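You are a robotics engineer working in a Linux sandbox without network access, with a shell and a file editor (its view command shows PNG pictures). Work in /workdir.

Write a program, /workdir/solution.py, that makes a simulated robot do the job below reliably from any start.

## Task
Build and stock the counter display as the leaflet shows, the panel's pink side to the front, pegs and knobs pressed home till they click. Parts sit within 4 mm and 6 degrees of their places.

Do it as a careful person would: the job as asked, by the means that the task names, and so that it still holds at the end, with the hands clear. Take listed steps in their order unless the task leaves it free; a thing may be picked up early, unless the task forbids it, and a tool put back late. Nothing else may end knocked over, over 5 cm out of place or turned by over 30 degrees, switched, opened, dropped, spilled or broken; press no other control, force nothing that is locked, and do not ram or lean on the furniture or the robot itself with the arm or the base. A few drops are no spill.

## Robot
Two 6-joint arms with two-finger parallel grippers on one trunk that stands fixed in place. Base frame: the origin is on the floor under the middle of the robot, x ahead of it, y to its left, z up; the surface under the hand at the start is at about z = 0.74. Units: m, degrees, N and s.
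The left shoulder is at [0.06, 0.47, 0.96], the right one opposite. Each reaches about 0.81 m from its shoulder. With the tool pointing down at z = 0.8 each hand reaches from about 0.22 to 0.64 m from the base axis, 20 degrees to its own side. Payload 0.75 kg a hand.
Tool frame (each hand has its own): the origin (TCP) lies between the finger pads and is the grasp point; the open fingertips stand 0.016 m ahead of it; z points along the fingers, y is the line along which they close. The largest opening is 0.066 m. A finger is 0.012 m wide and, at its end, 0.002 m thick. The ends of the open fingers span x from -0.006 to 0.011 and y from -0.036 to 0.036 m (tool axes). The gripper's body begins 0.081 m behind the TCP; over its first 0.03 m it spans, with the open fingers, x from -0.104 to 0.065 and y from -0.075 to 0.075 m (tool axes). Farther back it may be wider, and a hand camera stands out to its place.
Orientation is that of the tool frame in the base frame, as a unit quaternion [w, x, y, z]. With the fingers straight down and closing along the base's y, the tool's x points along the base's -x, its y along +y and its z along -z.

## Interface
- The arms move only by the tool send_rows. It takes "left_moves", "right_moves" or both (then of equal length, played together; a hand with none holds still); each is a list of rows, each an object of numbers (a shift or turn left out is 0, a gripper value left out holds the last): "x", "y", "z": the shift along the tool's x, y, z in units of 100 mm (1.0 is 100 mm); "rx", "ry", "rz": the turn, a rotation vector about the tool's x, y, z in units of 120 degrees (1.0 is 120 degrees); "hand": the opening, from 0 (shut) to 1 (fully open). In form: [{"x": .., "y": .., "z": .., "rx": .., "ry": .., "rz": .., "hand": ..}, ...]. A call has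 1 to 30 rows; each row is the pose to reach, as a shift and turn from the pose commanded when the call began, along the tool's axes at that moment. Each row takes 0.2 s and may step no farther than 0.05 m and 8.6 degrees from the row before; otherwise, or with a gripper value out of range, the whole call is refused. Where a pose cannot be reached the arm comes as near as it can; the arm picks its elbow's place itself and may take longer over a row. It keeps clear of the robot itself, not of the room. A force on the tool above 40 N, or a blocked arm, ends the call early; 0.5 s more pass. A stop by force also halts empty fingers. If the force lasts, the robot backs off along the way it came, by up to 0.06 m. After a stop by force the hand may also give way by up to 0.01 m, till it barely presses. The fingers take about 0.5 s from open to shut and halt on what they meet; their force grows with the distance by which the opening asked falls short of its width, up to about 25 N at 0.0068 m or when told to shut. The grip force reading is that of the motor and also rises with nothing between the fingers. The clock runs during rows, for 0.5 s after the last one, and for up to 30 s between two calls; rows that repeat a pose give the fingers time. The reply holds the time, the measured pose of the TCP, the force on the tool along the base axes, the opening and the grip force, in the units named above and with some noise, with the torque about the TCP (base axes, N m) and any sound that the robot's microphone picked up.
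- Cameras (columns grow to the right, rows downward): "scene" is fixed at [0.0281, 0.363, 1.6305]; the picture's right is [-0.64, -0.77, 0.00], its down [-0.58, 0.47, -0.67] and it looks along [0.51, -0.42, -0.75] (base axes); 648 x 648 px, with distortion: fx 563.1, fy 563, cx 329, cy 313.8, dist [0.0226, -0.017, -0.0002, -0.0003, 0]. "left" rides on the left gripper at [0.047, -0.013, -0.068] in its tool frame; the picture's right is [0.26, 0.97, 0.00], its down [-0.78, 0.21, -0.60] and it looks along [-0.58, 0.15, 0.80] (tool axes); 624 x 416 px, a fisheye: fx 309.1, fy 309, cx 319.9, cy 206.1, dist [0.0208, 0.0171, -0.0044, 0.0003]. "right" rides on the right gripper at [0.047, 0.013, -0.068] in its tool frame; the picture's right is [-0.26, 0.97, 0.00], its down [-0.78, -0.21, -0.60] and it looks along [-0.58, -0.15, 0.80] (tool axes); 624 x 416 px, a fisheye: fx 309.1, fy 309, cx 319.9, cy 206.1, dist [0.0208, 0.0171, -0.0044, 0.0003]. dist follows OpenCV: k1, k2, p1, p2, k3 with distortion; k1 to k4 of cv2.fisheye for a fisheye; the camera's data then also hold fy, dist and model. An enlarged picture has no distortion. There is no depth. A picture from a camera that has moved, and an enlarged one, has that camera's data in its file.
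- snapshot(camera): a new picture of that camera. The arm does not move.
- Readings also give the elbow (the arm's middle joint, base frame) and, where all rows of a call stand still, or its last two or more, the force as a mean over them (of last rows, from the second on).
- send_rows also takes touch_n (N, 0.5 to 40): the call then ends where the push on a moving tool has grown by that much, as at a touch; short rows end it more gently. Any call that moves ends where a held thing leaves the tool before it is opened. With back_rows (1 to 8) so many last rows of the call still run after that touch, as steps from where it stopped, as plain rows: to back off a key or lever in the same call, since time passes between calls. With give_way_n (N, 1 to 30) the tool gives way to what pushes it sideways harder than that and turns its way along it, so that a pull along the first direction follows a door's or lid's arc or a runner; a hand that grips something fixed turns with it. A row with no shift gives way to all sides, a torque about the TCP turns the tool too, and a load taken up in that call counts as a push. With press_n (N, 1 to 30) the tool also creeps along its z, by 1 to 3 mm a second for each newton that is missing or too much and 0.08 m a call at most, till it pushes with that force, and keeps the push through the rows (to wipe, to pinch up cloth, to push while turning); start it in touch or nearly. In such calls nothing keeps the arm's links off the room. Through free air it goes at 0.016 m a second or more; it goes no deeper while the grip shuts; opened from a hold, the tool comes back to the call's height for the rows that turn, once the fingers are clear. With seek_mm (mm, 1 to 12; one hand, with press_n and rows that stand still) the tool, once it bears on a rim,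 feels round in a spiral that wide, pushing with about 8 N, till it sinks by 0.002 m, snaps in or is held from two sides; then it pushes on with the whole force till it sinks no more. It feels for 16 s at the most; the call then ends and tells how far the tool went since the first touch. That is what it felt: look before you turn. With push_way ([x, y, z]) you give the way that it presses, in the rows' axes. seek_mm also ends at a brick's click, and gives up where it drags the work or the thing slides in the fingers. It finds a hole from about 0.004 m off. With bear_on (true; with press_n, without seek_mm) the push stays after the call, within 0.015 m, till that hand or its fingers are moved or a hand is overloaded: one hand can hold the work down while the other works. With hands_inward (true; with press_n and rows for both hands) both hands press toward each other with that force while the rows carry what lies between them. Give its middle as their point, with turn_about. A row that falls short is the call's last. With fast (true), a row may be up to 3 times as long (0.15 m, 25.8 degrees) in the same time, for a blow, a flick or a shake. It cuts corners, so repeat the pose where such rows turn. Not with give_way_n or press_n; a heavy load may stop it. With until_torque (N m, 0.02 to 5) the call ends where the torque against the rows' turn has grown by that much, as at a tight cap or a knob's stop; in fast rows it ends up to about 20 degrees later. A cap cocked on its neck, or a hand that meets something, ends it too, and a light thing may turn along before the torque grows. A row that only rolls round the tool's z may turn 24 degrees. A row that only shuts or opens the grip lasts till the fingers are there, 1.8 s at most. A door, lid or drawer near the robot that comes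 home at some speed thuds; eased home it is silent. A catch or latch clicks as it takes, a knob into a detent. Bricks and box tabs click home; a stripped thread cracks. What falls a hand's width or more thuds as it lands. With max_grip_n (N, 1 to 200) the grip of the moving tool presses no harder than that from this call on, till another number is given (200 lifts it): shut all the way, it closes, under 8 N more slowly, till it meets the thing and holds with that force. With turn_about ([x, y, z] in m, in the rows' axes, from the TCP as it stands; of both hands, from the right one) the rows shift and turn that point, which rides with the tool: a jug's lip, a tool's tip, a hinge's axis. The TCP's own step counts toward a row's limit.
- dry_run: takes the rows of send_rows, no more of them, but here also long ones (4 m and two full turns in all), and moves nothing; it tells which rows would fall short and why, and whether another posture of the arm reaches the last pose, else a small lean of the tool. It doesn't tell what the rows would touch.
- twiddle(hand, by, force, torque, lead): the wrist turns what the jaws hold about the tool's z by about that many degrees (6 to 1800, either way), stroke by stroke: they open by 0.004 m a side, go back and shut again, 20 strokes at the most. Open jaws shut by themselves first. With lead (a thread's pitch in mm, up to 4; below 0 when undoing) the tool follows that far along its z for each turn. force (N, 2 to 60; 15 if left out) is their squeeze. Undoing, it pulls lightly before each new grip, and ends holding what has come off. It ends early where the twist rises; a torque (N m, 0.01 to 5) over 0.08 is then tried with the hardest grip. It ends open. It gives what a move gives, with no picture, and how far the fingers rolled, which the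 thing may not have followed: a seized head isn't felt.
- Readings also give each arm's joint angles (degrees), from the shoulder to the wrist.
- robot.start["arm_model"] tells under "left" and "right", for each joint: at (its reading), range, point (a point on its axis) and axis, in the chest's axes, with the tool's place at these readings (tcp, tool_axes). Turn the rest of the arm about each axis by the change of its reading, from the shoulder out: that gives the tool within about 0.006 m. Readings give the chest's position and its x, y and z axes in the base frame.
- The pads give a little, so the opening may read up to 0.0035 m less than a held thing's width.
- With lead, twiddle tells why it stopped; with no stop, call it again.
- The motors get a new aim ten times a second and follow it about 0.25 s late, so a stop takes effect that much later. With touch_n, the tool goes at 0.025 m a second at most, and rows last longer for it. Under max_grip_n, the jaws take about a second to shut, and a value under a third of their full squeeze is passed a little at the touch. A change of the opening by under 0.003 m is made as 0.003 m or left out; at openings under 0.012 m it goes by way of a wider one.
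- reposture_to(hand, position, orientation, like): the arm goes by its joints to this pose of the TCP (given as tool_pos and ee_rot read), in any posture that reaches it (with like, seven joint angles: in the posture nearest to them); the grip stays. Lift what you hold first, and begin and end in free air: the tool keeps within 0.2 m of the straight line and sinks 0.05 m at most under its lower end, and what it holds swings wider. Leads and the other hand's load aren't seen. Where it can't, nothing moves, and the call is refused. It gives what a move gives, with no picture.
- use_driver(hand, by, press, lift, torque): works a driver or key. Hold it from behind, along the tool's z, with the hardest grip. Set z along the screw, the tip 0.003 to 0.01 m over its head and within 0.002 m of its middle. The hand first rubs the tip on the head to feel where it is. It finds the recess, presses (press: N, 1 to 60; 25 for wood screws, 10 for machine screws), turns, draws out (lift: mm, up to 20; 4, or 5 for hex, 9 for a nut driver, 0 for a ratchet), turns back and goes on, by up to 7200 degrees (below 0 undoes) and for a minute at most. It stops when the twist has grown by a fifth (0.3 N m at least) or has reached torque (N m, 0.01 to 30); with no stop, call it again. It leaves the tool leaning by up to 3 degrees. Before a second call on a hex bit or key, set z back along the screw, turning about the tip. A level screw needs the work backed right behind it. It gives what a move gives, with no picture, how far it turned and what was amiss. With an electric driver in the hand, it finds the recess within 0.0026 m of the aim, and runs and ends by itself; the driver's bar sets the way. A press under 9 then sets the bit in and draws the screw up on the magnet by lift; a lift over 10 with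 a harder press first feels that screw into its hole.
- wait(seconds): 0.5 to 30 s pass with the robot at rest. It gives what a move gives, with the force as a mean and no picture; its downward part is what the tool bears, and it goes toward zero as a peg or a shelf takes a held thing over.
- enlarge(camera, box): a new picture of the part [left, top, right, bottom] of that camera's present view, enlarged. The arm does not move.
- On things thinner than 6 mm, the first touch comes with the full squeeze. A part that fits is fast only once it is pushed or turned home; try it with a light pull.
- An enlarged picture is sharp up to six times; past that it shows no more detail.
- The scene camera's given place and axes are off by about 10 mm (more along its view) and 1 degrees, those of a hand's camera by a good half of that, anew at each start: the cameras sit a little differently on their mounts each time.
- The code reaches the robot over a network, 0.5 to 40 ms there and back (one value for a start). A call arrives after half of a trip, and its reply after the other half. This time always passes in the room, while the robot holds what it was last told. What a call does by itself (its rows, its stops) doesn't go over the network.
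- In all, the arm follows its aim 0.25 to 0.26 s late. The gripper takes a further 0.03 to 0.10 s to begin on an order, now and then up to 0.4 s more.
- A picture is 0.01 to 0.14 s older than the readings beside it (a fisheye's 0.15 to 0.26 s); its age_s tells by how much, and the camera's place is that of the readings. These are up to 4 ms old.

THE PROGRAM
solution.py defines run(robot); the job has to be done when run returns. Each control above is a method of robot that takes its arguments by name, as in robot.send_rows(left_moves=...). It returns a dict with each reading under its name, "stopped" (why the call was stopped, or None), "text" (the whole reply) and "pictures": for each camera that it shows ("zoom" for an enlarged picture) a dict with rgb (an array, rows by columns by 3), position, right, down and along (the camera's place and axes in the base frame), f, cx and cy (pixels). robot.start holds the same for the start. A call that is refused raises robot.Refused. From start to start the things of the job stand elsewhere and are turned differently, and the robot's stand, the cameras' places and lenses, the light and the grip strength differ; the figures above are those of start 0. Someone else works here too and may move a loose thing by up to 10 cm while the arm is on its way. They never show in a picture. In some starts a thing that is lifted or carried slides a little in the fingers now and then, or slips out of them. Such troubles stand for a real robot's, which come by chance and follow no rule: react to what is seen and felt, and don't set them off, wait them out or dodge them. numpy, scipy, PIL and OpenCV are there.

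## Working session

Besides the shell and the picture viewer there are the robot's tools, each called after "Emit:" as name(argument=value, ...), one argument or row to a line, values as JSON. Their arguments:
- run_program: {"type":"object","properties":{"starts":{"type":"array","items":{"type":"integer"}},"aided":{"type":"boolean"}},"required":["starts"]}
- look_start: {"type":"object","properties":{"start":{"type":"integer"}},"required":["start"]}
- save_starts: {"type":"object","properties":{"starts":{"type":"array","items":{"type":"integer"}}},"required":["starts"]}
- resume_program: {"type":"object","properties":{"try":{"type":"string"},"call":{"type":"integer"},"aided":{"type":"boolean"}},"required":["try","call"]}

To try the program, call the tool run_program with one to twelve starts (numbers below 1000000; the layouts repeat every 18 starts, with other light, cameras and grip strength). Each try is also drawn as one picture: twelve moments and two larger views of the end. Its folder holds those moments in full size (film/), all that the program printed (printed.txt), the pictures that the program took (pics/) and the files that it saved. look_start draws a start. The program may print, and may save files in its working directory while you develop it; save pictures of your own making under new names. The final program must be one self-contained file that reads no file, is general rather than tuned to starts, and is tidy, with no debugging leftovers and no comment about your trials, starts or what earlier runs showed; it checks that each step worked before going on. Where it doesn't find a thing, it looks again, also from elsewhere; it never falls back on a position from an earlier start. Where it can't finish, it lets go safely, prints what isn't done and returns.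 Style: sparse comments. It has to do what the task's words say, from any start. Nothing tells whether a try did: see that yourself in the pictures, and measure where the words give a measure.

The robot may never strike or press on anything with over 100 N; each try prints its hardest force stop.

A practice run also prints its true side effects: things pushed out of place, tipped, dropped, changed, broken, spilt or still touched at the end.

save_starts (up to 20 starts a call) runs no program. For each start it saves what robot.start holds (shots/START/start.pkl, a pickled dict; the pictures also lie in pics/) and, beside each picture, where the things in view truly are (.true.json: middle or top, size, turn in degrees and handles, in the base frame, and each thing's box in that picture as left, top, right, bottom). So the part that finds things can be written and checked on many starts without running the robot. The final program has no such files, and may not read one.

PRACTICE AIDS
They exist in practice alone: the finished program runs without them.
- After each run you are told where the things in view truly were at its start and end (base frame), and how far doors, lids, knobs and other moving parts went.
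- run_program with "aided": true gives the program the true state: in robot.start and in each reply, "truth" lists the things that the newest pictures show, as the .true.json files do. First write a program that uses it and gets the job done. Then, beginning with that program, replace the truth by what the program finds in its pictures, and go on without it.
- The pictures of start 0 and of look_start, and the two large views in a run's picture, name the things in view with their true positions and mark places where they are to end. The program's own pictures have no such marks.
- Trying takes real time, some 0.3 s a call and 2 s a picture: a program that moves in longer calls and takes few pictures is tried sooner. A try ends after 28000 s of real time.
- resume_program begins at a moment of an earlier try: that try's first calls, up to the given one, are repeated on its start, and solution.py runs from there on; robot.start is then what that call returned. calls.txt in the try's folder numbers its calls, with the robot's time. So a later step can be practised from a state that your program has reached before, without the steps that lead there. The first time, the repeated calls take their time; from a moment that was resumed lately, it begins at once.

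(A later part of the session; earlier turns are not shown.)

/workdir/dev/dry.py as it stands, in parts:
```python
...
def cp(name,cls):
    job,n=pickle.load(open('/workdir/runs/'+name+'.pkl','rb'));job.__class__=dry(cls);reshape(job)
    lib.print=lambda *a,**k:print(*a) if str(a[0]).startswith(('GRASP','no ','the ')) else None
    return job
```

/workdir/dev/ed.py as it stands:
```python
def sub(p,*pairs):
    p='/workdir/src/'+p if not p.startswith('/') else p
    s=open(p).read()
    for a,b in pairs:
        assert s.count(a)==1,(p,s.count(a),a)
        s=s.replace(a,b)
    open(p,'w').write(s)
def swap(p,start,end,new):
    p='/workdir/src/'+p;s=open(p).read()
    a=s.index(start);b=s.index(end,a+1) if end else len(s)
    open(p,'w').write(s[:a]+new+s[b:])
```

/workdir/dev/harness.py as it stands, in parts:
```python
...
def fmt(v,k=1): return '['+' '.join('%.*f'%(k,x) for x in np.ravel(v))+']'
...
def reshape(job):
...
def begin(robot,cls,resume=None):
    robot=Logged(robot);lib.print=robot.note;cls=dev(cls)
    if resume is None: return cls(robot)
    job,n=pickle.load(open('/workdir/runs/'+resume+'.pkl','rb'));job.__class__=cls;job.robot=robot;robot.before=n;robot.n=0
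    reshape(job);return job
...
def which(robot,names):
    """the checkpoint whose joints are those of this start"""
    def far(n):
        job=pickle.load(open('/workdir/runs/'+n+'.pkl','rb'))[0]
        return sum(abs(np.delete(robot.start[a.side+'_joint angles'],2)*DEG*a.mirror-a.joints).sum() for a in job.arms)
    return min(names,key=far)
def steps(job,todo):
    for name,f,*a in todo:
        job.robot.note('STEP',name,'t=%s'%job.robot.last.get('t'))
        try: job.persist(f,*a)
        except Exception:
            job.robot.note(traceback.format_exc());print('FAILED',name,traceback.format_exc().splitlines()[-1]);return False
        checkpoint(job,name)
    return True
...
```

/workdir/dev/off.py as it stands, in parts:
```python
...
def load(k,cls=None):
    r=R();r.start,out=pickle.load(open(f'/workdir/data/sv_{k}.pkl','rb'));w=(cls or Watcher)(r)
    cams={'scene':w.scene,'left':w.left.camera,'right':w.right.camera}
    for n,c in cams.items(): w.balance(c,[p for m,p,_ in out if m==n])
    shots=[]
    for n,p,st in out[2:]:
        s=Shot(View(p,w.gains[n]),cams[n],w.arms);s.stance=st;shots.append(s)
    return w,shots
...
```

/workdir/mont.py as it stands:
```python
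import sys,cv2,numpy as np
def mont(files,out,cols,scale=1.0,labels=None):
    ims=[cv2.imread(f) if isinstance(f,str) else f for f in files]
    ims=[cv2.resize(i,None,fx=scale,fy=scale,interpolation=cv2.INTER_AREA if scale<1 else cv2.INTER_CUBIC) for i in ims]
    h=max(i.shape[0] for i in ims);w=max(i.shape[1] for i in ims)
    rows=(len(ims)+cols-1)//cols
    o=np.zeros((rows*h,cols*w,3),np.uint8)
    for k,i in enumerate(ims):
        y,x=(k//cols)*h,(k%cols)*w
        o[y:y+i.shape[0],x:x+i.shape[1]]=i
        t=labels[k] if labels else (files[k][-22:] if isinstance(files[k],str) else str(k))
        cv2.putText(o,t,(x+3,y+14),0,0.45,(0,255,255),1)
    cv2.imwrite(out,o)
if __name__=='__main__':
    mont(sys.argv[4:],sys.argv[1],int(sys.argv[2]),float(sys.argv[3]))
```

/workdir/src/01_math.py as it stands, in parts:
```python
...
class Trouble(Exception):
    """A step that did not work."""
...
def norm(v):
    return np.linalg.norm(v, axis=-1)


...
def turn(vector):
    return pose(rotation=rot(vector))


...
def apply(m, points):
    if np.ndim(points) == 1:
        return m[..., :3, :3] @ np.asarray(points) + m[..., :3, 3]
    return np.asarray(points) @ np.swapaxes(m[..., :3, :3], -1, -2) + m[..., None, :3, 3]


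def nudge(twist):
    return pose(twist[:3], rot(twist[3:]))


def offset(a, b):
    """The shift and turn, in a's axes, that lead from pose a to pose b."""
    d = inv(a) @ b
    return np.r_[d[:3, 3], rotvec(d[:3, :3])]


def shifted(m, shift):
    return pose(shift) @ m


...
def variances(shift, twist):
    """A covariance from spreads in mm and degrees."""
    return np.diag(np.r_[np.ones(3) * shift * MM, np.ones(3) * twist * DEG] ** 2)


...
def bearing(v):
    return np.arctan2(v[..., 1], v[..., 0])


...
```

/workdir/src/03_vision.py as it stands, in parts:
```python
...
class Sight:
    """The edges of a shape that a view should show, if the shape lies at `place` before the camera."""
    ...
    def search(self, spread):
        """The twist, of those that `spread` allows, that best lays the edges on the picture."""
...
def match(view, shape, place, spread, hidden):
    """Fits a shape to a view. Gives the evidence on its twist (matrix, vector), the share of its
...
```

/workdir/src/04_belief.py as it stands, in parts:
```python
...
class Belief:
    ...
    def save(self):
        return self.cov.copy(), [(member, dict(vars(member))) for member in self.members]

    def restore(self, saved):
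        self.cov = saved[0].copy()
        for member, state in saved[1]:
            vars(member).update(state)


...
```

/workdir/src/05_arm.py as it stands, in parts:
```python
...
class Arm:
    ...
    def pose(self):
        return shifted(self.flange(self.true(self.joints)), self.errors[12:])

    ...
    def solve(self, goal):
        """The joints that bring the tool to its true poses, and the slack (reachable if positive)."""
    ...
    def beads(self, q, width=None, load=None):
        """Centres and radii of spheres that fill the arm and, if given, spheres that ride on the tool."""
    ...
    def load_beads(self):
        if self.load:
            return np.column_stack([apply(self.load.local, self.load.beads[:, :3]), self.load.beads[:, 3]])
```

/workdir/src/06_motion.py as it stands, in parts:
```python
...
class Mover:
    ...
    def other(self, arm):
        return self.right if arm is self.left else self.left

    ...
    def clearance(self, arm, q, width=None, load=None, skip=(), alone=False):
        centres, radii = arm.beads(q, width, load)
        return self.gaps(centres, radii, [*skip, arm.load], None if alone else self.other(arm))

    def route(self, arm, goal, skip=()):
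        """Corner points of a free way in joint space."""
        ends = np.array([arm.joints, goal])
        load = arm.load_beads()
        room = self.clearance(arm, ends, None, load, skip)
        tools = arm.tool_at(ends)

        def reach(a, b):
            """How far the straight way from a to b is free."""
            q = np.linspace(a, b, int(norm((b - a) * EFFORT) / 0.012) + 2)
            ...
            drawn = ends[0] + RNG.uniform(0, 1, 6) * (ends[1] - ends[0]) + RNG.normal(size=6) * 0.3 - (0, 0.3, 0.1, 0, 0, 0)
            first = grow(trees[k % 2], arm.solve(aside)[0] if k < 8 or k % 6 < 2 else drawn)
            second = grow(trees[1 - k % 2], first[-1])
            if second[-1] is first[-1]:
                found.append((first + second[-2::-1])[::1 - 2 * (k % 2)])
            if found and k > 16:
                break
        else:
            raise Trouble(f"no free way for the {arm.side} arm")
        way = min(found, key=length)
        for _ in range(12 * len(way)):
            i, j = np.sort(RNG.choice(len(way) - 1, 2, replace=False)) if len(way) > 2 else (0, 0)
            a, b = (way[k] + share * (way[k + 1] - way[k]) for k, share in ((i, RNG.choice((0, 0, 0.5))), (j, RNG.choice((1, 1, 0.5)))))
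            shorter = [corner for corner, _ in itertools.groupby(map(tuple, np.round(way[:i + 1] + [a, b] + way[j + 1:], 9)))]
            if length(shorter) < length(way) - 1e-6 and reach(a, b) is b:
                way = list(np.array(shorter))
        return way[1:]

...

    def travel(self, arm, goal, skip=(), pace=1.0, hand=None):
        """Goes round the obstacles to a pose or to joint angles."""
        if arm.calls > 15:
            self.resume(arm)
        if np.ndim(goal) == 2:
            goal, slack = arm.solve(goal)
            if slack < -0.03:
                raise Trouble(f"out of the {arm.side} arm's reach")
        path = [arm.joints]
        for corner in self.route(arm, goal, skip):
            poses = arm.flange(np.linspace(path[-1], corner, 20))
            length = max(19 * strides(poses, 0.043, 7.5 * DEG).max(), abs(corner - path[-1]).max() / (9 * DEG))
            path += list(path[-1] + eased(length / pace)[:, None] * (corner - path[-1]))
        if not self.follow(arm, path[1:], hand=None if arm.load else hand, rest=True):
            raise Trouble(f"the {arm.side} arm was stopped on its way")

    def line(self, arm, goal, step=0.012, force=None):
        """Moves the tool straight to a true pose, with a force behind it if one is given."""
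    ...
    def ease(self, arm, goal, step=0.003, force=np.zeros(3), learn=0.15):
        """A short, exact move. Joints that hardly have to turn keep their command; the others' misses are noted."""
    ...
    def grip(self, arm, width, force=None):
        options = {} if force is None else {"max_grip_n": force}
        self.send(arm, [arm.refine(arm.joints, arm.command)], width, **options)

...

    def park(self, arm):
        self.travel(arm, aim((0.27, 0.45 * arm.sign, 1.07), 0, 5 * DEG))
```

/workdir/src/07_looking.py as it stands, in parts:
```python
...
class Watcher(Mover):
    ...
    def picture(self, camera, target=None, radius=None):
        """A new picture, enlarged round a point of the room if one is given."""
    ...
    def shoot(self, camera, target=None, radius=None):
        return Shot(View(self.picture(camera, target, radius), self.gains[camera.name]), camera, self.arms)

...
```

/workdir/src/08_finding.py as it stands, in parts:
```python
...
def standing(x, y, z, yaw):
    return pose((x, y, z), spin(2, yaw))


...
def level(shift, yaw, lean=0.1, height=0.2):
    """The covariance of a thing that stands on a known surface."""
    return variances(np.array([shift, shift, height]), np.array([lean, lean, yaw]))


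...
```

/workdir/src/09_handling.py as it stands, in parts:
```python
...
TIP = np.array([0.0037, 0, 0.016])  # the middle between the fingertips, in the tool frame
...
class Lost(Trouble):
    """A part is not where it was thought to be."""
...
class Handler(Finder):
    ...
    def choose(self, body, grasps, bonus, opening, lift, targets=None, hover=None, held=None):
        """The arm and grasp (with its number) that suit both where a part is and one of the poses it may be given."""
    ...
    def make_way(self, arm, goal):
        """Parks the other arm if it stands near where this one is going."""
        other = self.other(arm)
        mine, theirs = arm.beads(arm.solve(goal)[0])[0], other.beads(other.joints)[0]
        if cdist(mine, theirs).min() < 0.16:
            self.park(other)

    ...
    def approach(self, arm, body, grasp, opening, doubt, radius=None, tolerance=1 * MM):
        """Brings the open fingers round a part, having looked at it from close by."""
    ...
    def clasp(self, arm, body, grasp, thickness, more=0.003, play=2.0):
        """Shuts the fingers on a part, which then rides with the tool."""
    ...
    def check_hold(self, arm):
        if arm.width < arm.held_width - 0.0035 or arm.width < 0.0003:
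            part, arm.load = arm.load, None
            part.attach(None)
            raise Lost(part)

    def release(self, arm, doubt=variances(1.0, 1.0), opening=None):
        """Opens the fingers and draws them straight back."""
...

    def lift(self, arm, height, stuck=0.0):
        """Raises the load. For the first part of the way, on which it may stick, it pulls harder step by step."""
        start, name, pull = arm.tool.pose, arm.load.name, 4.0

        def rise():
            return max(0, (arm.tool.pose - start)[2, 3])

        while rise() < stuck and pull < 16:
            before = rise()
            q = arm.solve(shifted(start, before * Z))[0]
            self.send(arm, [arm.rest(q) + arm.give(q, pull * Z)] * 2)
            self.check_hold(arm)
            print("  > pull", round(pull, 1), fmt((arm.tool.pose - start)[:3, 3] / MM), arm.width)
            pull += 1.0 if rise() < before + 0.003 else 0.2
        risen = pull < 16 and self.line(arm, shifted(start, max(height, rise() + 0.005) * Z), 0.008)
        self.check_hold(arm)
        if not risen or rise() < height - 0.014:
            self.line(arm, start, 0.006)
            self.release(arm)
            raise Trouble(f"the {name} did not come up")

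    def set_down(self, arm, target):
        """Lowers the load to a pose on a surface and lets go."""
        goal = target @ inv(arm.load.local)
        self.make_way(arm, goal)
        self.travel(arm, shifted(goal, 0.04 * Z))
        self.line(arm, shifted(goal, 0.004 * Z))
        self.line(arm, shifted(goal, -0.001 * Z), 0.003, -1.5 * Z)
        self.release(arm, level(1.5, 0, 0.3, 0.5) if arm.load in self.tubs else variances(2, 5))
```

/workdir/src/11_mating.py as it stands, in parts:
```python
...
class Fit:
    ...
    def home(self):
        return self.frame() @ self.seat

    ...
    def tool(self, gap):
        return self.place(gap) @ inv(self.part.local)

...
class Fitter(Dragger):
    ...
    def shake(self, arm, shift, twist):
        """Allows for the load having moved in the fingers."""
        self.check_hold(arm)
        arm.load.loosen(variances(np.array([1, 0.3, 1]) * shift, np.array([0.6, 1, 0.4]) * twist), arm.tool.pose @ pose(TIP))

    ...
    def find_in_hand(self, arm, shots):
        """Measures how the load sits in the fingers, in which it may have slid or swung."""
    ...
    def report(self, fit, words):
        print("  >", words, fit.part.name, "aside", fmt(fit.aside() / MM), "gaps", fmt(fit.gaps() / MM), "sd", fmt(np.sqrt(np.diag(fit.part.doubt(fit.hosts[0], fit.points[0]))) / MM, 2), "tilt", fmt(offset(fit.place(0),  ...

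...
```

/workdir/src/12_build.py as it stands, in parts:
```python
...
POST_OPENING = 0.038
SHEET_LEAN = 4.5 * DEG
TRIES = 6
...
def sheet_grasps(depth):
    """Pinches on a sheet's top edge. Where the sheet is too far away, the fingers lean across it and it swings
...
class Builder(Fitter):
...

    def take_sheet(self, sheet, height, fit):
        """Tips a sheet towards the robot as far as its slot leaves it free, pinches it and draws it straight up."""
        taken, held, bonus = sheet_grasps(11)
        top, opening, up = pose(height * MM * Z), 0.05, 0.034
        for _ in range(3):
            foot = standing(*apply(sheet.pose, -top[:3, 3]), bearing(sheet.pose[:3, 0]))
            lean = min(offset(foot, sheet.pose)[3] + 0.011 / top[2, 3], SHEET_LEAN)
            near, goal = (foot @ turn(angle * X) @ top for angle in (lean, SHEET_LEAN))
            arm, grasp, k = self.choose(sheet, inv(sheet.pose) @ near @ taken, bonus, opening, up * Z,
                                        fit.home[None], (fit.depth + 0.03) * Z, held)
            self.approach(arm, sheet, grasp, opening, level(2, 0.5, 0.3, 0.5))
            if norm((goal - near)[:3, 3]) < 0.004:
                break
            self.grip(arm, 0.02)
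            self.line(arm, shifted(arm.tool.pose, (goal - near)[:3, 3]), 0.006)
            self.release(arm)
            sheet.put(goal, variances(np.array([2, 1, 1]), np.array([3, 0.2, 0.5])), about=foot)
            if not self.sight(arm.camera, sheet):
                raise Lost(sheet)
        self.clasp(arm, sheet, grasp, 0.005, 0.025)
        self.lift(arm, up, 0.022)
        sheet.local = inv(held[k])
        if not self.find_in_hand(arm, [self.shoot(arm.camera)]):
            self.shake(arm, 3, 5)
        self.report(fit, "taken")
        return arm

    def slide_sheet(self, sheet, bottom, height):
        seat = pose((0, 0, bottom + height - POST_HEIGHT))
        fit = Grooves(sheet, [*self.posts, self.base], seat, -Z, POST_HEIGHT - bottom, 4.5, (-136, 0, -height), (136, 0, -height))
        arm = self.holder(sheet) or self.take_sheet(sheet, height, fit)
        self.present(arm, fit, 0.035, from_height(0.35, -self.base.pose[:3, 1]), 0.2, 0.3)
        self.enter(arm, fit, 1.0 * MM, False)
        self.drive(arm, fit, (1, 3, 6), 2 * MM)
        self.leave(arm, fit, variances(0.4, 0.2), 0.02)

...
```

View /workdir/v/a.png

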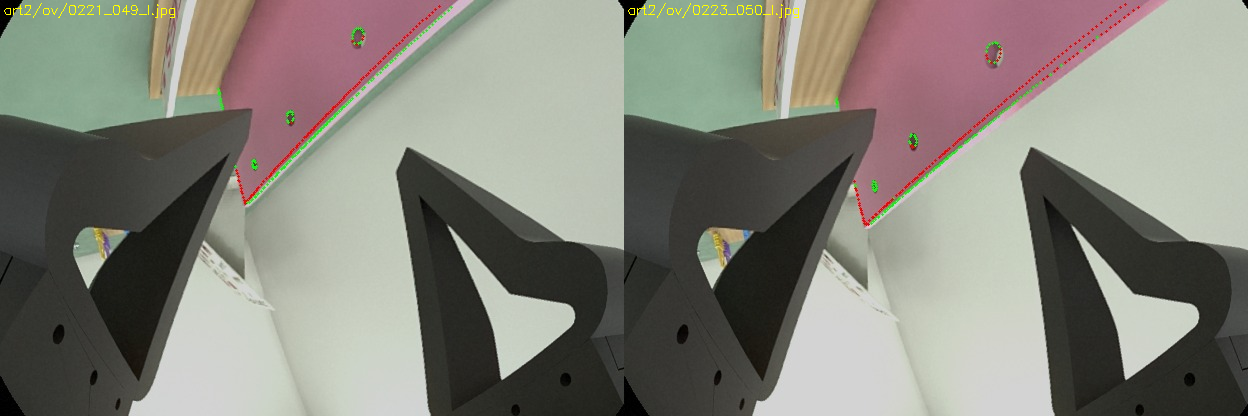

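```bash
cd /workdir; cat src/03_vision.py
```

```text
# ---------------------------------------------------------------- pictures

TABLE_COLOUR = np.array([0.795, 1.0, 0.835])
COLOURS = {  # hue and its half width, then the ranges of saturation and brightness
    "pink": (338, 15, 0.22, 0.85, 0.15, 9), "red": (357, 9, 0.55, 9, 0.15, 9),
    "orange": (21, 11, 0.62, 9, 0.35, 9), "wood": (34, 17, 0.27, 0.70, 0.10, 9),
    "yellow": (50, 11, 0.62, 9, 0.20, 9), "green": (108, 20, 0.42, 9, 0.25, 9),
    "blue": (208, 17, 0.45, 9, 0.15, 9), "purple": (268, 22, 0.38, 9, 0.12, 9),
    "table": (135, 40, 0.10, 0.40, 0.12, 9), "white": (0, 999, -9, 0.13, 0.42, 9),
    "steel": (0, 999, -9, 0.13, 0.22, 9), "black": (0, 999, -9, 0.16, -9, 9), "finger": (0, 999, -9, 9, -9, 0.26)}


def likeness(hsv, colour):
    hue, width, s0, s1, v0, v1 = COLOURS[colour]
    h, s, v = hsv[..., 0], hsv[..., 1], hsv[..., 2]
    margins = ((width - abs((h - hue + 180) % 360 - 180)) / 8, (s - s0) / 0.08, (s1 - s) / 0.08,
               (v - v0) / 0.1, (v1 - v) / 0.1)
    return np.clip(0.5 + np.min(margins, axis=0), 0, 1)


def camera_pose(picture):
    u, _, v = np.linalg.svd(np.column_stack([picture["right"], picture["down"], picture["along"]]))
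    return pose(picture["position"], u @ v)


class View:
    """One picture with its lens; points and rays are in the camera's own axes."""

    def __init__(self, picture, gain=1.0):
        self.rgb = np.minimum(picture["rgb"] * (gain / 255), np.min(gain)).astype(np.float32)
        self.height, self.width = self.rgb.shape[:2]
        self.focal = np.array([picture["f"], picture.get("fy", picture["f"])])
        self.middle = np.array([picture["cx"], picture["cy"]])
        self.fisheye = picture.get("model") == "fisheye"
        self.dist = np.asarray(picture.get("dist", np.zeros(4)), float)
        self.hsv = cv2.cvtColor(cv2.GaussianBlur(self.rgb, (0, 0), 0.8), cv2.COLOR_RGB2HSV)
        self.colour = self.likeness = None

    def reduced(self, factor):
        """The same view with pixels that are larger by the factor."""
        if factor < 1.2:
            return self
        small = copy.copy(self)
        small.rgb = cv2.resize(self.rgb, None, fx=1 / factor, fy=1 / factor, interpolation=cv2.INTER_AREA)
        small.height, small.width = small.rgb.shape[:2]
        small.focal, small.middle = self.focal / factor, (self.middle + 0.5) / factor - 0.5
        small.hsv, small.colour = cv2.cvtColor(small.rgb, cv2.COLOR_RGB2HSV), None
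        return small

    def _bend(self, radius):
        k = self.dist
        if self.fisheye:
            t2 = radius ** 2
            return radius * (1 + t2 * (k[0] + t2 * (k[1] + t2 * (k[2] + t2 * k[3]))))
        r2 = np.minimum(radius ** 2, 2.5)
        return radius * (1 + r2 * (k[0] + r2 * k[1]))

    def project(self, points):
        side = np.maximum(norm(points[..., :2]), 1e-12)
        depth = points[..., 2]
        radius = np.minimum(np.arctan2(side, depth), 1.6) if self.fisheye else side / np.maximum(depth, 1e-4)
        return points[..., :2] * (self._bend(radius) / side)[..., None] * self.focal + self.middle

    def rays(self, pixels):
        flat = (np.asarray(pixels, float) - self.middle) / self.focal
        bent = np.maximum(norm(flat), 1e-12)
        radius = bent
        for _ in range(5):
            radius = radius * bent / self._bend(radius)
        angle = radius if self.fisheye else np.arctan(radius)
        return np.concatenate([flat * (np.sin(angle) / bent)[..., None], np.cos(angle)[..., None]], -1)

    def shows(self, pixels, border=3):
        inside = ((pixels >= border) & (pixels <= [self.width - 1 - border, self.height - 1 - border])).all(-1)
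        return inside & (norm(pixels - self.middle) < 1.08 * self.focal[0]) if self.fisheye else inside

    def like(self, colour):
        if colour != self.colour:
            self.colour, self.likeness = colour, likeness(self.hsv, colour).astype(np.float32)
        return self.likeness

    def layers(self, colour, levels, window):
        """Likeness, its slope and the colour slope's tensor in a window, at blurs that double with the level."""
        image = np.dstack([self.like(colour)[window], np.sqrt(self.rgb[window])])
        for _ in range(levels + 1):
            blurred = cv2.GaussianBlur(image, (0, 0), 1.0)
            gx, gy = (cv2.Sobel(blurred, cv2.CV_32F, *order) * 0.375 for order in ((1, 0), (0, 1)))
            tensor = [np.einsum("ijk,ijk->ij", a[..., 1:], b[..., 1:]) for a, b in ((gx, gx), (gx, gy), (gy, gy))]
            yield np.dstack([cv2.dilate(blurred[..., 0], np.ones((3, 3))), gx[..., 0], gy[..., 0]] + tensor)
            image = cv2.pyrDown(image)

    def sample(self, image, pixels):
        pixels = pixels.astype(np.float32)
        return cv2.remap(image, pixels[..., 0], pixels[..., 1], cv2.INTER_LINEAR, borderMode=cv2.BORDER_REPLICATE)


class Sight:
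    """The edges of a shape that a view should show, if the shape lies at `place` before the camera."""

    def __init__(self, view, shape, place, hidden, most=420):
        self.view, self.shape = view, shape
        eye = inv(place)[:3, 3]
        marks, groups = shape.outline(eye)
        to_eye = unit(eye - marks[:, 0])
        facing = (marks[:, 2:] * to_eye[:, None]).sum(-1) > 0
        pixels = view.project(apply(place, marks[:, 0]))
        keep = np.flatnonzero(facing.any(1) & view.shows(pixels) & (norm(np.cross(marks[:, 1], to_eye)) > 0.15))
        step = 3.0
        while True:
            cells = np.column_stack([groups[keep], pixels[keep] // step])
            keep = keep[np.unique(cells, axis=0, return_index=True)[1]]
            if len(keep) <= 1.5 * most:
                break
            step *= 1.5
        lifted = marks[keep, 0] + 4e-4 * unit(marks[keep, 2] + marks[keep, 3])
        covered = hidden(apply(place, lifted))
        for solid in shape.solids:
            covered |= solid.blocks(lifted, eye)
        keep = keep[~covered]
        self.marks, self.groups, self.border = marks[keep], groups[keep], ~facing[keep].all(1)
        self.index = keep
        self.move(place)

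    def move(self, place):
        """Pixels, outward normals and how the pixels follow a twist of the shape."""
        point, tangent, first, second = self.marks.transpose(1, 0, 2)
        self.pixels = self.view.project(apply(place, point))
        slope = np.stack([self.view.project(apply(place, point + 1e-5 * e)) - self.pixels for e in np.eye(3)], -1) / 1e-5
        self.along = unit((slope @ tangent[..., None])[..., 0])
        self.normals = self.along[:, ::-1] * [1, -1]
        outward = (slope @ (first + second)[..., None])[..., 0]
        self.normals *= np.where((outward * self.normals).sum(1) < 0, -1, 1)[:, None]
        self.follow = np.concatenate([slope, np.cross(point[:, None], slope)], -1)
        self.across = (self.normals[:, None] @ self.follow)[:, 0]

    def search(self, spread):
        """The twist, of those that `spread` allows, that best lays the edges on the picture."""
        values, vectors = np.linalg.eigh(spread)
        root = vectors * np.sqrt(np.maximum(values, 1e-14))
        some = RNG.permutation(len(self.pixels))[:170]
        follow, across = self.follow[some] @ root, self.across[some] @ root
        nx, ny = self.normals[some].T
        weights = np.array([0 * nx, -nx * self.border[some], -ny * self.border[some]], np.float32).T
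        squares = np.array([nx * nx, 2 * nx * ny, ny * ny], np.float32).T
        scatter = 1.3 * np.sqrt((across ** 2).sum(1).mean())
        if scatter < 1.5:
            return np.zeros(6)
        guesses = np.vstack([np.zeros(6), 1.3 * RNG.normal(size=(1400, 6))])
        level = int(np.clip(np.log2(max(scatter, 1) / 2.2), 0, 5))
        low = np.maximum(self.pixels.min(0) - 4 * scatter - 8, 0).astype(int)
        high = (self.pixels.max(0) + 4 * scatter + 8).astype(int)
        pyramid = list(self.view.layers(self.shape.colour, level, np.s_[low[1]:high[1], low[0]:high[0]]))
        for level in [level] + [k for k in range(level, -1, -1) for _ in range(2)]:
            layers = pyramid[level]
            moved = (guesses @ follow.reshape(-1, 6).T).reshape(len(guesses), -1, 2)
            at = np.rint((self.pixels[some] - low + moved) / 2 ** level).astype(int)
            got = layers[np.clip(at[..., 1], 0, layers.shape[0] - 1), np.clip(at[..., 0], 0, layers.shape[1] - 1)]
            sharp = np.maximum((got[..., 3:] * squares).sum(-1), 0)
            sharp *= sharp / (got[..., 3] + got[..., 5] + 1e-6)
            score = 0.7 * np.clip((got[..., :3] * weights).sum(-1), -0.3, 0.8) \
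                + (0.3 + 0.7 * got[..., 0]) * np.sqrt(sharp) / (np.sqrt(sharp) + 0.07)
            best = guesses[np.argsort(0.003 * (guesses ** 2).sum(1) - score.mean(1))[:24]]
            blur = np.linalg.inv(np.eye(6) * 3 + across.T @ across / len(some) * 6 / (1.1 * 2 ** level) ** 2)
            noise = RNG.multivariate_normal(np.zeros(6), blur + 0.15 * np.cov(best.T), 600, method="eigh")
            guesses = np.vstack([best, best[RNG.integers(0, 24, 600)] + noise])
        return root @ best[0]

    def measure(self, reach):
        """For each mark, how far the nearest clear edge lies along its normal, and how clear it is."""
        steps = np.arange(-reach - 1.5, reach + 1.6, 0.5)
        line = self.pixels[:, None] + steps[:, None] * self.normals[:, None]
        colour = np.mean([self.view.sample(self.view.rgb, line + k * self.along[:, None]) for k in (-1.5, 0, 1.5)], 0)
        contrast = norm(colour[:, 4:] - colour[:, :-4]) / (0.25 + colour.mean((1, 2)))[:, None]
        peak = (contrast[:, 1:-1] >= contrast[:, :-2]) & (contrast[:, 1:-1] > contrast[:, 2:])
        steps = steps[3:-3]
        pick = np.argmax(peak * np.sqrt(contrast[:, 1:-1]) * np.exp(-0.5 * (steps / reach) ** 2), axis=1)
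        rows = np.arange(len(pick))
        a, b, c = (contrast[rows, pick + k] for k in range(3))
        found = steps[pick] + 0.25 * np.clip((c - a) / (2 * b - a - c + 1e-9), -1, 1)
        sides = self.pixels[:, None] + (found[:, None] + [-4, -2, 2])[..., None] * self.normals[:, None]
        own = self.view.sample(self.view.like(self.shape.colour), sides)
        own = np.maximum(own[:, :2].max(1), own[:, 2] * ~self.border)
        return found, peak[rows, pick] * np.clip((b - 0.035) / 0.09, 0, 1) * (0.25 + 0.75 * own)


def match(view, shape, place, spread, hidden):
    """Fits a shape to a view. Gives the evidence on its twist (matrix, vector), the share of its
    edges that the picture bears out, and their number."""
    sight = Sight(view, shape, place, hidden)
    if len(sight.pixels) < 12:
        return None
    twist = sight.search(spread)
    sight = Sight(view, shape, place @ nudge(twist), hidden)
    if len(sight.pixels) < 12:
        return None
    _, group, counts = np.unique(sight.groups, return_inverse=True, return_counts=True)
    variance = (0.35 ** 2 + (0.1 * MM * norm(sight.across[:, :3])) ** 2) * (1 + counts[group] / 4)
    halo = 0.0  # bright things look a little larger
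    for reach, scale in ((4, 2.0), (3, 1.2), (2, 0.8), (2, 0.6)):
        found, clear = sight.measure(reach)
        rows = np.column_stack([sight.across, sight.border])
        wanted = found + sight.across @ twist
        for _ in range(3):
            miss = wanted - rows @ np.r_[twist, halo]
            weight = clear / (1 + (miss / scale) ** 2) ** 1.5 / variance
            h, g = rows.T @ (rows * weight[:, None]), rows.T @ (weight * wanted)
            h[6, 6] += 1 / 0.3 ** 2
            info, pull = h[:6, :6] - np.outer(h[6, :6], h[6, :6]) / h[6, 6], g[:6] - h[6, :6] * g[6] / h[6, 6]
            twist = spread @ np.linalg.solve(np.eye(6) + info @ spread, pull)
            halo = (g[6] - h[6, :6] @ twist) / h[6, 6]
        sight.move(place @ nudge(twist))
    good = np.minimum(2 * clear, 1) * (abs(miss) < 1.2)
    sight.good = good
    return info, pull, good.mean(), good.sum(), twist, sight
```

```bash
cd /workdir/dev; cat > t4.py <<'E'
from dry import *
w=cp('042_start5/post2',Builder);a=w.left
old=w.route
def route(arm,goal,skip=()):
    ends=np.array([arm.joints,goal]);print(arm.side,fmt(ends/DEG,0),w.clearance(arm,ends,None,arm.load_beads(),skip),w.clearance(arm,ends,None,arm.load_beads(),skip,True),fmt(w.other(arm).tool.position,3))
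    t0=time.time()
    try: return old(arm,goal,skip)
    finally: print(time.time()-t0)
w.route=route
for k in range(3):
    s=w.belief.save()
    try: w.slide_sheet(w.panel,0,132);print('ok')
    except Trouble as e: print(e)
    w.belief.restore(s)
E
python3 t4.py
```

```text
GRASP panel left [18.3 -2.8 -8.4] z [0.55 0.53 -0.64] x [-0.77 0.03 -0.64] -8.98
left [67 26 115 -77 47 -51 15 50 55 44 35 -93] [0.0129 0.0259] [0.0129 0.0259] [0.402 0.040 0.885]
3.89949107170105
no free way for the left arm
GRASP panel left [18.3 -2.8 -8.4] z [0.55 0.53 -0.64] x [-0.77 0.03 -0.64] -8.98
left [67 26 115 -77 47 -51 15 50 55 44 35 -93] [0.0129 0.0259] [0.0129 0.0259] [0.402 0.040 0.885]
3.0044403076171875
the panel did not come up
GRASP panel left [18.3 -2.8 -8.4] z [0.55 0.53 -0.64] x [-0.77 0.03 -0.64] -8.98
left [67 26 115 -77 47 -51 15 50 55 44 35 -93] [0.0129 0.0259] [0.0129 0.0259] [0.402 0.040 0.885]
4.249202489852905
the panel did not come up
```

```bash
cd /workdir/dev; cat > /tmp/e.py <<'E'
from ed import *
sub('03_vision.py',
('    def search(self, spread):\n        """The twist, of those that `spread` allows, that best lays the edges on the picture."""',
 '    def search(self, spread, by_colour):\n        """The twist, of those that `spread` allows, that best lays the edges on the picture."""'),
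('score = 0.7 * np.clip(','score = by_colour * np.clip('))
swap('03_vision.py','def match(view','    sight = Sight(view, shape, place @ nudge(twist), hidden)','''def match(view, shape, place, spread, hidden):
    """Fits a shape to a view. Gives the evidence on its twist (matrix, vector), the share of its
    edges that the picture bears out, and their number."""
    sight, best = Sight(view, shape, place, hidden), None
    for by_colour in (0.7, 0.0) if len(sight.pixels) >= 12 else ():
        found = polish(view, shape, place, spread, hidden, sight.search(spread, by_colour))
        if found and (not best or found[2] > best[2] + 0.05):
            best = found
        if not best or not 0.3 < best[2] < 0.75:
            break
    return best


def polish(view, shape, place, spread, hidden, twist):
''')
sub('06_motion.py',
('''        path = [arm.joints]
        for corner in self.route(arm, goal, skip):
''','''        way, path = self.route(arm, goal, skip), [arm.joints]
        if not way and not self.other(arm).load and way_made:
            self.park(self.other(arm), False)
            way = self.route(arm, goal, skip)
        if not way:
            raise Trouble(f"no free way for the {arm.side} arm")
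        for corner in way:
'''),
('''            raise Trouble(f"no free way for the {arm.side} arm")
        way = min(found''','''            return None
        way = min(found'''),
('def travel(self, arm, goal, skip=(), pace=1.0, hand=None):','def travel(self, arm, goal, skip=(), pace=1.0, hand=None, way_made=True):'),
('''    def park(self, arm):
        self.travel(arm, aim((0.27, 0.45 * arm.sign, 1.07), 0, 5 * DEG))''','''    def park(self, arm, way_made=True):
        self.travel(arm, aim((0.27, 0.45 * arm.sign, 1.07), 0, 5 * DEG), way_made=way_made)'''),
('"""Corner points of a free way in joint space."""','"""Corner points of a free way in joint space, if one is found."""'))
sub('09_handling.py',
('''        mine, theirs = arm.beads(arm.solve(goal)[0])[0], other.beads(other.joints)[0]
        if cdist(mine, theirs).min() < 0.16:''','''        mine = arm.beads(np.linspace(arm.joints, arm.solve(goal)[0], 4)[1:])[0].reshape(-1, 3)
        if cdist(mine, other.beads(other.joints)[0]).min() < 0.14:'''))
swap('09_handling.py','    def lift(self','    def set_down','''    def lift(self, arm, height):
        """Raises the load straight up, or leaves it where it is if it sticks."""
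        start, name = arm.tool.pose, arm.load.name
        risen = self.line(arm, shifted(start, height * Z), 0.008)
        self.check_hold(arm)
        if not risen or (arm.tool.pose - start)[2, 3] < height - 0.014:
            self.line(arm, start, 0.006)
            self.release(arm)
            raise Trouble(f"the {name} did not come up")

''')
swap('12_build.py','    def take_sheet','    def slide_sheet','''    def draw_out(self, arm, foot, most):
        """Pulls a sheet from its slot, and lets it swing towards the fingers as far as the slot leaves it free."""
        start, name = arm.tool.pose, arm.load.name
        _, across, lever = apply(inv(foot) @ start, TIP)
        first = lean = -across / lever
        for pull in np.linspace(2, most, 14):
            rise = max(0, (arm.tool.pose - start)[2, 3])
            if rise > SLOT_DEPTH + 0.005:
                return
            lean = min(lean + 1.2 * DEG + 0.0005 / lever, SLOT_PLAY / max(0.006, SLOT_DEPTH - max(0, rise - 0.003)))
            self.ease(arm, shifted(start, (rise + 0.003) * Z - (lean - first) * lever * foot[:3, 1]), force=pull * Z, learn=0)
            print("  > pull", round(pull, 1), round(first / DEG, 1), round(lean / DEG, 1), fmt((arm.tool.pose - start)[:3, 3] / MM), arm.width, self.peek(name))
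            self.check_hold(arm)
        self.line(arm, start, 0.006)
        self.release(arm)
        raise Trouble(f"the {name} did not come up")

    def peek(self, name):
        return ""

    def take_sheet(self, sheet, height, fit):
        """Tips a sheet towards the robot if it leans away, pinches it and draws it out of its rack."""
        taken, held, bonus = sheet_grasps(SHEET_BITE)
        top, opening = pose(height * MM * Z), 0.05
        for _ in range(3):
            foot = standing(*apply(sheet.pose, -top[:3, 3]), bearing(sheet.pose[:3, 0]))
            lean = min(offset(foot, sheet.pose)[3] + 0.011 / top[2, 3], SHEET_LEAN)
            near, goal = (foot @ turn(angle * X) @ top for angle in (lean, SHEET_LEAN))
            arm, grasp, k = self.choose(sheet, inv(sheet.pose) @ near @ taken, bonus, opening,
                                        0.03 * Z - 0.1 * top[2, 3] * foot[:3, 1], fit.home[None], (fit.depth + 0.03) * Z, held)
            self.approach(arm, sheet, grasp, opening, level(2, 0.5, 0.3, 0.5))
            foot = standing(*apply(sheet.pose, -top[:3, 3]), bearing(sheet.pose[:3, 0]))
            if norm((goal - near)[:3, 3]) < 0.004:
                break
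            self.grip(arm, 0.02)
            self.line(arm, shifted(arm.tool.pose, (goal - near)[:3, 3]), 0.006)
            self.release(arm)
            sheet.put(goal, variances(np.array([2, 1, 1]), np.array([3, 0.2, 0.5])), about=foot)
            if not self.sight(arm.camera, sheet):
                raise Lost(sheet)
        self.clasp(arm, sheet, grasp, 0.005, 0.025)
        self.draw_out(arm, foot, 10 if arm.width > 0.007 else 16)
        self.lift(arm, 0.015)
        sheet.local = inv(held[k])
        if not self.find_in_hand(arm, [self.shoot(arm.camera)]):
            self.shake(arm, 3, 5)
        self.report(fit, "taken")
        return arm

''')
sub('12_build.py',('SHEET_LEAN = 4.5 * DEG','SHEET_LEAN, SHEET_BITE = 3 * DEG, 7.5\nSLOT_DEPTH, SLOT_PLAY = 0.014, 0.0014'))
E
PYTHONPATH=. python3 /tmp/e.py; grep -n "self.lift" ../src/*.py
cat >> harness.py <<'E'
def peeking(w):
    def tr(name):
        p=w.robot.snapshot(camera='scene');return str([[v for k,v in t.items() if k in('centre','yaw','tilt','foot_top_z')] for t in p.get('truth',[]) if name in t['name']])
    w.__class__.peek=lambda s,name:tr(name)
E
cat > ../solution.py <<'E'
import sys; sys.path.insert(0,'/workdir/dev')
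from harness import *
def run(robot):
    w=begin(robot,Builder,which(robot,['042_start%d/post2'%k for k in (2,5,7,8,10,16)]));peeking(w)
    steps(w,[('panel',w.slide_sheet,w.panel,0,132),('header',w.slide_sheet,w.header,132,50)])
E
```

```text
../src/10_base.py:133:        self.lift(arm, 0.045)
../src/12_build.py:52:            self.lift(arm, 0.07)
../src/12_build.py:100:        self.lift(arm, 0.015)
```

Emit:
resume_program(
  try="042_start7",
  call=159,
  aided=true,
)

```text
start 7: the program ran to its end; ended at 356 s after 45 calls; force stops 0; side effects: none; picture: runs/043_start7/film.png
truly, at the start (base frame, m): display base middle [0.593, -0.125, 0.757], turned -93.0 degrees; grooved post middle [0.555, 0.28, 0.854], turned -180.0 degrees; grooved post middle [0.555, 0.21, 0.854], turned -180.0 degrees; pink peg panel middle [0.746, 0.2, 0.81], turned -90.0 degrees; header sign middle [0.695, 0.2, 0.769], turned -90.0 degrees; red hair tie card middle [0.625, -0.442, 0.784], turned -90.0 degrees; yellow hair tie card middle [0.565, -0.358, 0.784], turned -90.0 degrees; blue hair tie card middle [0.625, -0.358, 0.784], turned -90.0 degrees; purple hair tie card middle [0.565, -0.442, 0.784], turned -90.0 degrees; black elastics tub middle [0.414, -0.186, 0.761], turned -135.0 degrees; orange elastics tub middle [0.426, -0.077, 0.761], turned 47.0 degrees; green elastics tub middle [0.57, 0.105, 0.761], turned 68.0 degrees; pink post knob middle [0.457, 0.251, 0.76], turned -91.0 degrees; pink post knob middle [0.457, 0.197, 0.76], turned -93.0 degrees; display peg middle [0.466, -0.331, 0.761], turned -90.0 degrees; display peg middle [0.466, -0.377, 0.761], turned -90.0 degrees
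truly, at the end (base frame, m): display base middle [0.358, -0.014, 0.757], turned -88.0 degrees; grooved post middle [0.402, 0.129, 0.858], turned -88.0 degrees; grooved post middle [0.411, -0.154, 0.858], turned 93.0 degrees; pink peg panel middle [0.755, 0.199, 0.81], turned -90.0 degrees; header sign middle [0.695, 0.2, 0.769], turned -90.0 degrees; red hair tie card middle [0.625, -0.442, 0.784], turned -90.0 degrees; yellow hair tie card middle [0.565, -0.358, 0.784], turned -90.0 degrees; blue hair tie card middle [0.625, -0.358, 0.784], turned -90.0 degrees; purple hair tie card middle [0.565, -0.442, 0.784], turned -90.0 degrees; black elastics tub middle [0.382, -0.342, 0.761], turned -165.0 degrees; orange elastics tub middle [0.26, -0.266, 0.761], turned 16.0 degrees; green elastics tub middle [0.377, 0.237, 0.761], turned 98.0 degrees; pink post knob middle [0.457, 0.197, 0.76], turned -93.0 degrees; display peg middle [0.466, -0.331, 0.761], turned -90.0 degrees; display peg middle [0.466, -0.377, 0.761], turned -90.0 degrees; display peg middle [0.466, -0.423, 0.761], turned -90.0 degrees
FAILED panel lib.Trouble: the fingers missed the panel
```

```bash
cd /workdir; ./lg 043 | grep -v "see \|^#" | cut -c1-160 | head -70
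```

```text
STEP panel t=279.9
GRASP panel left [18.0 -0.9 -5.2] z [0.55 0.54 -0.64] x [-0.77 0.02 -0.64] -9.94
  > pull 2.0 0.9 2.3 [-0.5 -0.7 11.9] 0.0 [[[0.755, 0.2, 0.81], -90.0, 84, [0.744, 0.876]]]
the panel is not where it was
GRASP panel left [17.0 -7.8 -4.8] z [0.56 0.65 -0.51] x [-0.71 0.06 -0.71] -11.7
GRASP panel left [17.5 -5.7 -5.4] z [0.61 0.54 -0.58] x [-0.71 0.05 -0.71] -9.76
the fingers missed the panel
Traceback (most recent call last):
  File "/workdir/dev/harness.py", line 78, in steps
    try: job.persist(f,*a)
         ~~~~~~~~~~~^^^^^^
  File "/workdir/src/12_build.py", line 141, in persist
    raise trouble
  File "/workdir/src/12_build.py", line 137, in persist
    return step(*parts)
  File "/workdir/src/12_build.py", line 110, in slide_sheet
    arm = self.holder(sheet) or self.take_sheet(sheet, height, fit)
                                ~~~~~~~~~~~~~~~^^^^^^^^^^^^^^^^^^^^
  File "/workdir/src/12_build.py", line 98, in take_sheet
    self.clasp(arm, sheet, grasp, 0.005, 0.025)
    ~~~~~~~~~~^^^^^^^^^^^^^^^^^^^^^^^^^^^^^^^^^
  File "/workdir/src/09_handling.py", line 114, in clasp
    raise Trouble(f"the fingers missed the {body.name}")
lib.Trouble: the fingers missed the panel
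```

```bash
cd /workdir; ./lg 043 | cut -c1-160 | head -70; python3 mont.py v/a.png 2 1 runs/043*/ov/016[5-9]* runs/043*/ov/019*
```

```text
STEP panel t=279.9
GRASP panel left [18.0 -0.9 -5.2] z [0.55 0.54 -0.64] x [-0.77 0.02 -0.64] -9.94
#160 {'right': 27} [0.2692, -0.454, 1.0687] F[1.7, -0.7, 0.4] w0.0437 g0.0
#161 reposture_to {'hand': 'left'} [0.3661, 0.1426, 0.8446] F[0.5, -2.9, -2.8] w0.0382 g0.0
#162 {'left': 30} [0.6397, 0.1362, 0.9494] F[-22.2, 9.7, -1.4] w0.0499 g0.0
#163 {'left': 7} [0.716, 0.2204, 0.9112] F[-1.3, 0.5, -1.1] w0.0499 g0.1
   see 0164_000_l panel 0.89 235 [-0.0 -0.8 1.0][-0.2 0.3 0.4]
#165 {'left': 6} [0.7291, 0.207, 0.8988] F[-29.9, 7.4, 1.5] w0.0499 g0.1
   see 0166_001_l panel 0.89 244 [-0.3 -0.2 0.4][-0.0 0.0 0.0]
#167 {'left': 7} [0.7395, 0.1961, 0.8863] F[-31.2, 8.4, 2.7] w0.0499 g0.0
#168 {'left': 2} [0.7405, 0.1954, 0.8854] F[-17.6, 5.0, 3.6] w0.0499 g0.1
#169 {'left': 1} [0.7414, 0.195, 0.8886] F[-1.5, 0.8, 0.3] w0.0086 g33.2
#170 {'left': 4} [0.7409, 0.1943, 0.9005] F[-26.1, 6.7, -0.7] w0.0 g26.1 stopped in row 3 (left hand): the held thing left the tool; the commanded pose is now t
  > pull 2.0 0.9 2.3 [-0.5 -0.7 11.9] 0.0 [[[0.755, 0.2, 0.81], -90.0, 84, [0.744, 0.876]]]
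the panel is not where it was
#172 {'right': 6} [0.2691, -0.4537, 1.0678] F[0.1, -0.9, 0.1] w0.0437 g0.1
#173 reposture_to {'hand': 'left'} [0.7409, 0.1941, 0.9035] F[-21.7, 5.4, -3.4] w0.0 g25.9
#174 {'left': 20} [0.6822, 0.2548, 0.8904] F[-4.1, 0.1, -1.1] w0.0659 g0.0
#176 {'left': 19} [0.6802, 0.1778, 0.9021] F[-13.2, 8.5, -4.2] w0.0659 g0.1
#178 {'left': 15} [0.7203, 0.2963, 0.8701] F[-5.2, -0.5, -3.0] w0.0659 g0.2
GRASP panel left [17.0 -7.8 -4.8] z [0.56 0.65 -0.51] x [-0.71 0.06 -0.71] -11.7
#180 {'left': 29} [0.7244, 0.2325, 0.9695] F[6.2, 0.3, 5.2] w0.0499 g0.2
#181 {'left': 16} [0.7224, 0.2227, 0.9122] F[6.4, 0.1, -2.7] w0.0499 g0.0
   see 0182_002_l panel 0.84 255 [-0.7 -0.1 -1.2][-0.3 0.4 0.1]
#183 {'left': 6} [0.7363, 0.2108, 0.8982] F[-26.9, 6.8, 2.1] w0.0499 g0.1
   see 0184_003_l panel 0.86 250 [-0.1 -0.2 -0.3][0.0 0.0 -0.1]
#185 {'left': 7} [0.7493, 0.1977, 0.8853] F[-31.1, 7.7, 1.5] w0.0499 g0.0
#186 {'left': 1} [0.7496, 0.1979, 0.8854] F[-26.87, 6.52, 2.53] w0.0199 g0.0
#187 {'left': 6} [0.7408, 0.1979, 0.8861] F[34.1, -7.6, -5.2] w0.0199 g0.0
#188 {'left': 1} [0.7407, 0.1979, 0.8861] F[32.82, -7.15, -6.11] w0.0499 g0.0
#189 {'left': 8} [0.7133, 0.222, 0.9133] F[26.9, -5.6, -5.3] w0.0499 g0.0
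   see 0190_004_l panel 0.94 271 [0.3 8.3 -1.3][-3.9 0.3 0.4]
GRASP panel left [17.5 -5.7 -5.4] z [0.61 0.54 -0.58] x [-0.71 0.05 -0.71] -9.76
#191 {'left': 6} [0.7166, 0.2239, 0.9125] F[12.3, -1.8, -1.0] w0.0499 g0.1
   see 0192_005_l panel 0.91 259 [-0.1 -0.2 0.2][-0.3 0.3 0.3]
#193 {'left': 6} [0.7282, 0.2104, 0.8977] F[-29.2, 7.2, 1.2] w0.0499 g0.2
#194 {'left': 2} [0.7294, 0.2099, 0.9002] F[-30.3, 6.7, 0.5] w0.0499 g0.0
   see 0195_006_l panel 0.91 252 [-0.6 -0.5 0.0][-0.1 -0.0 0.1]
#196 {'left': 7} [0.7407, 0.1983, 0.8862] F[-31.7, 7.0, 1.7] w0.0499 g0.1
#197 {'left': 2} [0.7389, 0.1965, 0.886] F[-1.7, 0.1, -5.6] w0.0499 g0.0
#198 {'left': 2} [0.7398, 0.1955, 0.8888] F[-29.0, 6.5, 1.6] w0.0499 g0.1
#199 {'left': 2} [0.7404, 0.1962, 0.8877] F[-7.1, 1.5, 3.9] w0.0499 g0.1
#200 {'left': 2} [0.7378, 0.199, 0.8819] F[35.8, -7.6, -5.9] w0.0499 g0.2
#201 {'left': 2} [0.7412, 0.1983, 0.8915] F[-25.1, 5.3, -0.7] w0.0499 g0.2
#202 {'left': 1} [0.7412, 0.1982, 0.8959] F[-23.8, 4.2, -1.7] w0.0 g25.2
#203 {'left': 1} [0.7415, 0.1979, 0.8969] F[5.01, -1.5, -0.24] w0.0499 g0.1
#204 {'left': 8} [0.7175, 0.2246, 0.9244] F[30.1, -6.4, -3.1] w0.0499 g0.1
the fingers missed the panel
Traceback (most recent call last):
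  File "/workdir/dev/harness.py", line 78, in steps
    try: job.persist(f,*a)
         ~~~~~~~~~~~^^^^^^
  File "/workdir/src/12_build.py", line 141, in persist
    raise trouble
  File "/workdir/src/12_build.py", line 137, in persist
    return step(*parts)
  File "/workdir/src/12_build.py", line 110, in slide_sheet
    arm = self.holder(sheet) or self.take_sheet(sheet, height, fit)
                                ~~~~~~~~~~~~~~~^^^^^^^^^^^^^^^^^^^^
  File "/workdir/src/12_build.py", line 98, in take_sheet
    self.clasp(arm, sheet, grasp, 0.005, 0.025)
    ~~~~~~~~~~^^^^^^^^^^^^^^^^^^^^^^^^^^^^^^^^^
  File "/workdir/src/09_handling.py", line 114, in clasp
    raise Trouble(f"the fingers missed the {body.name}")
lib.Trouble: the fingers missed the panel
```

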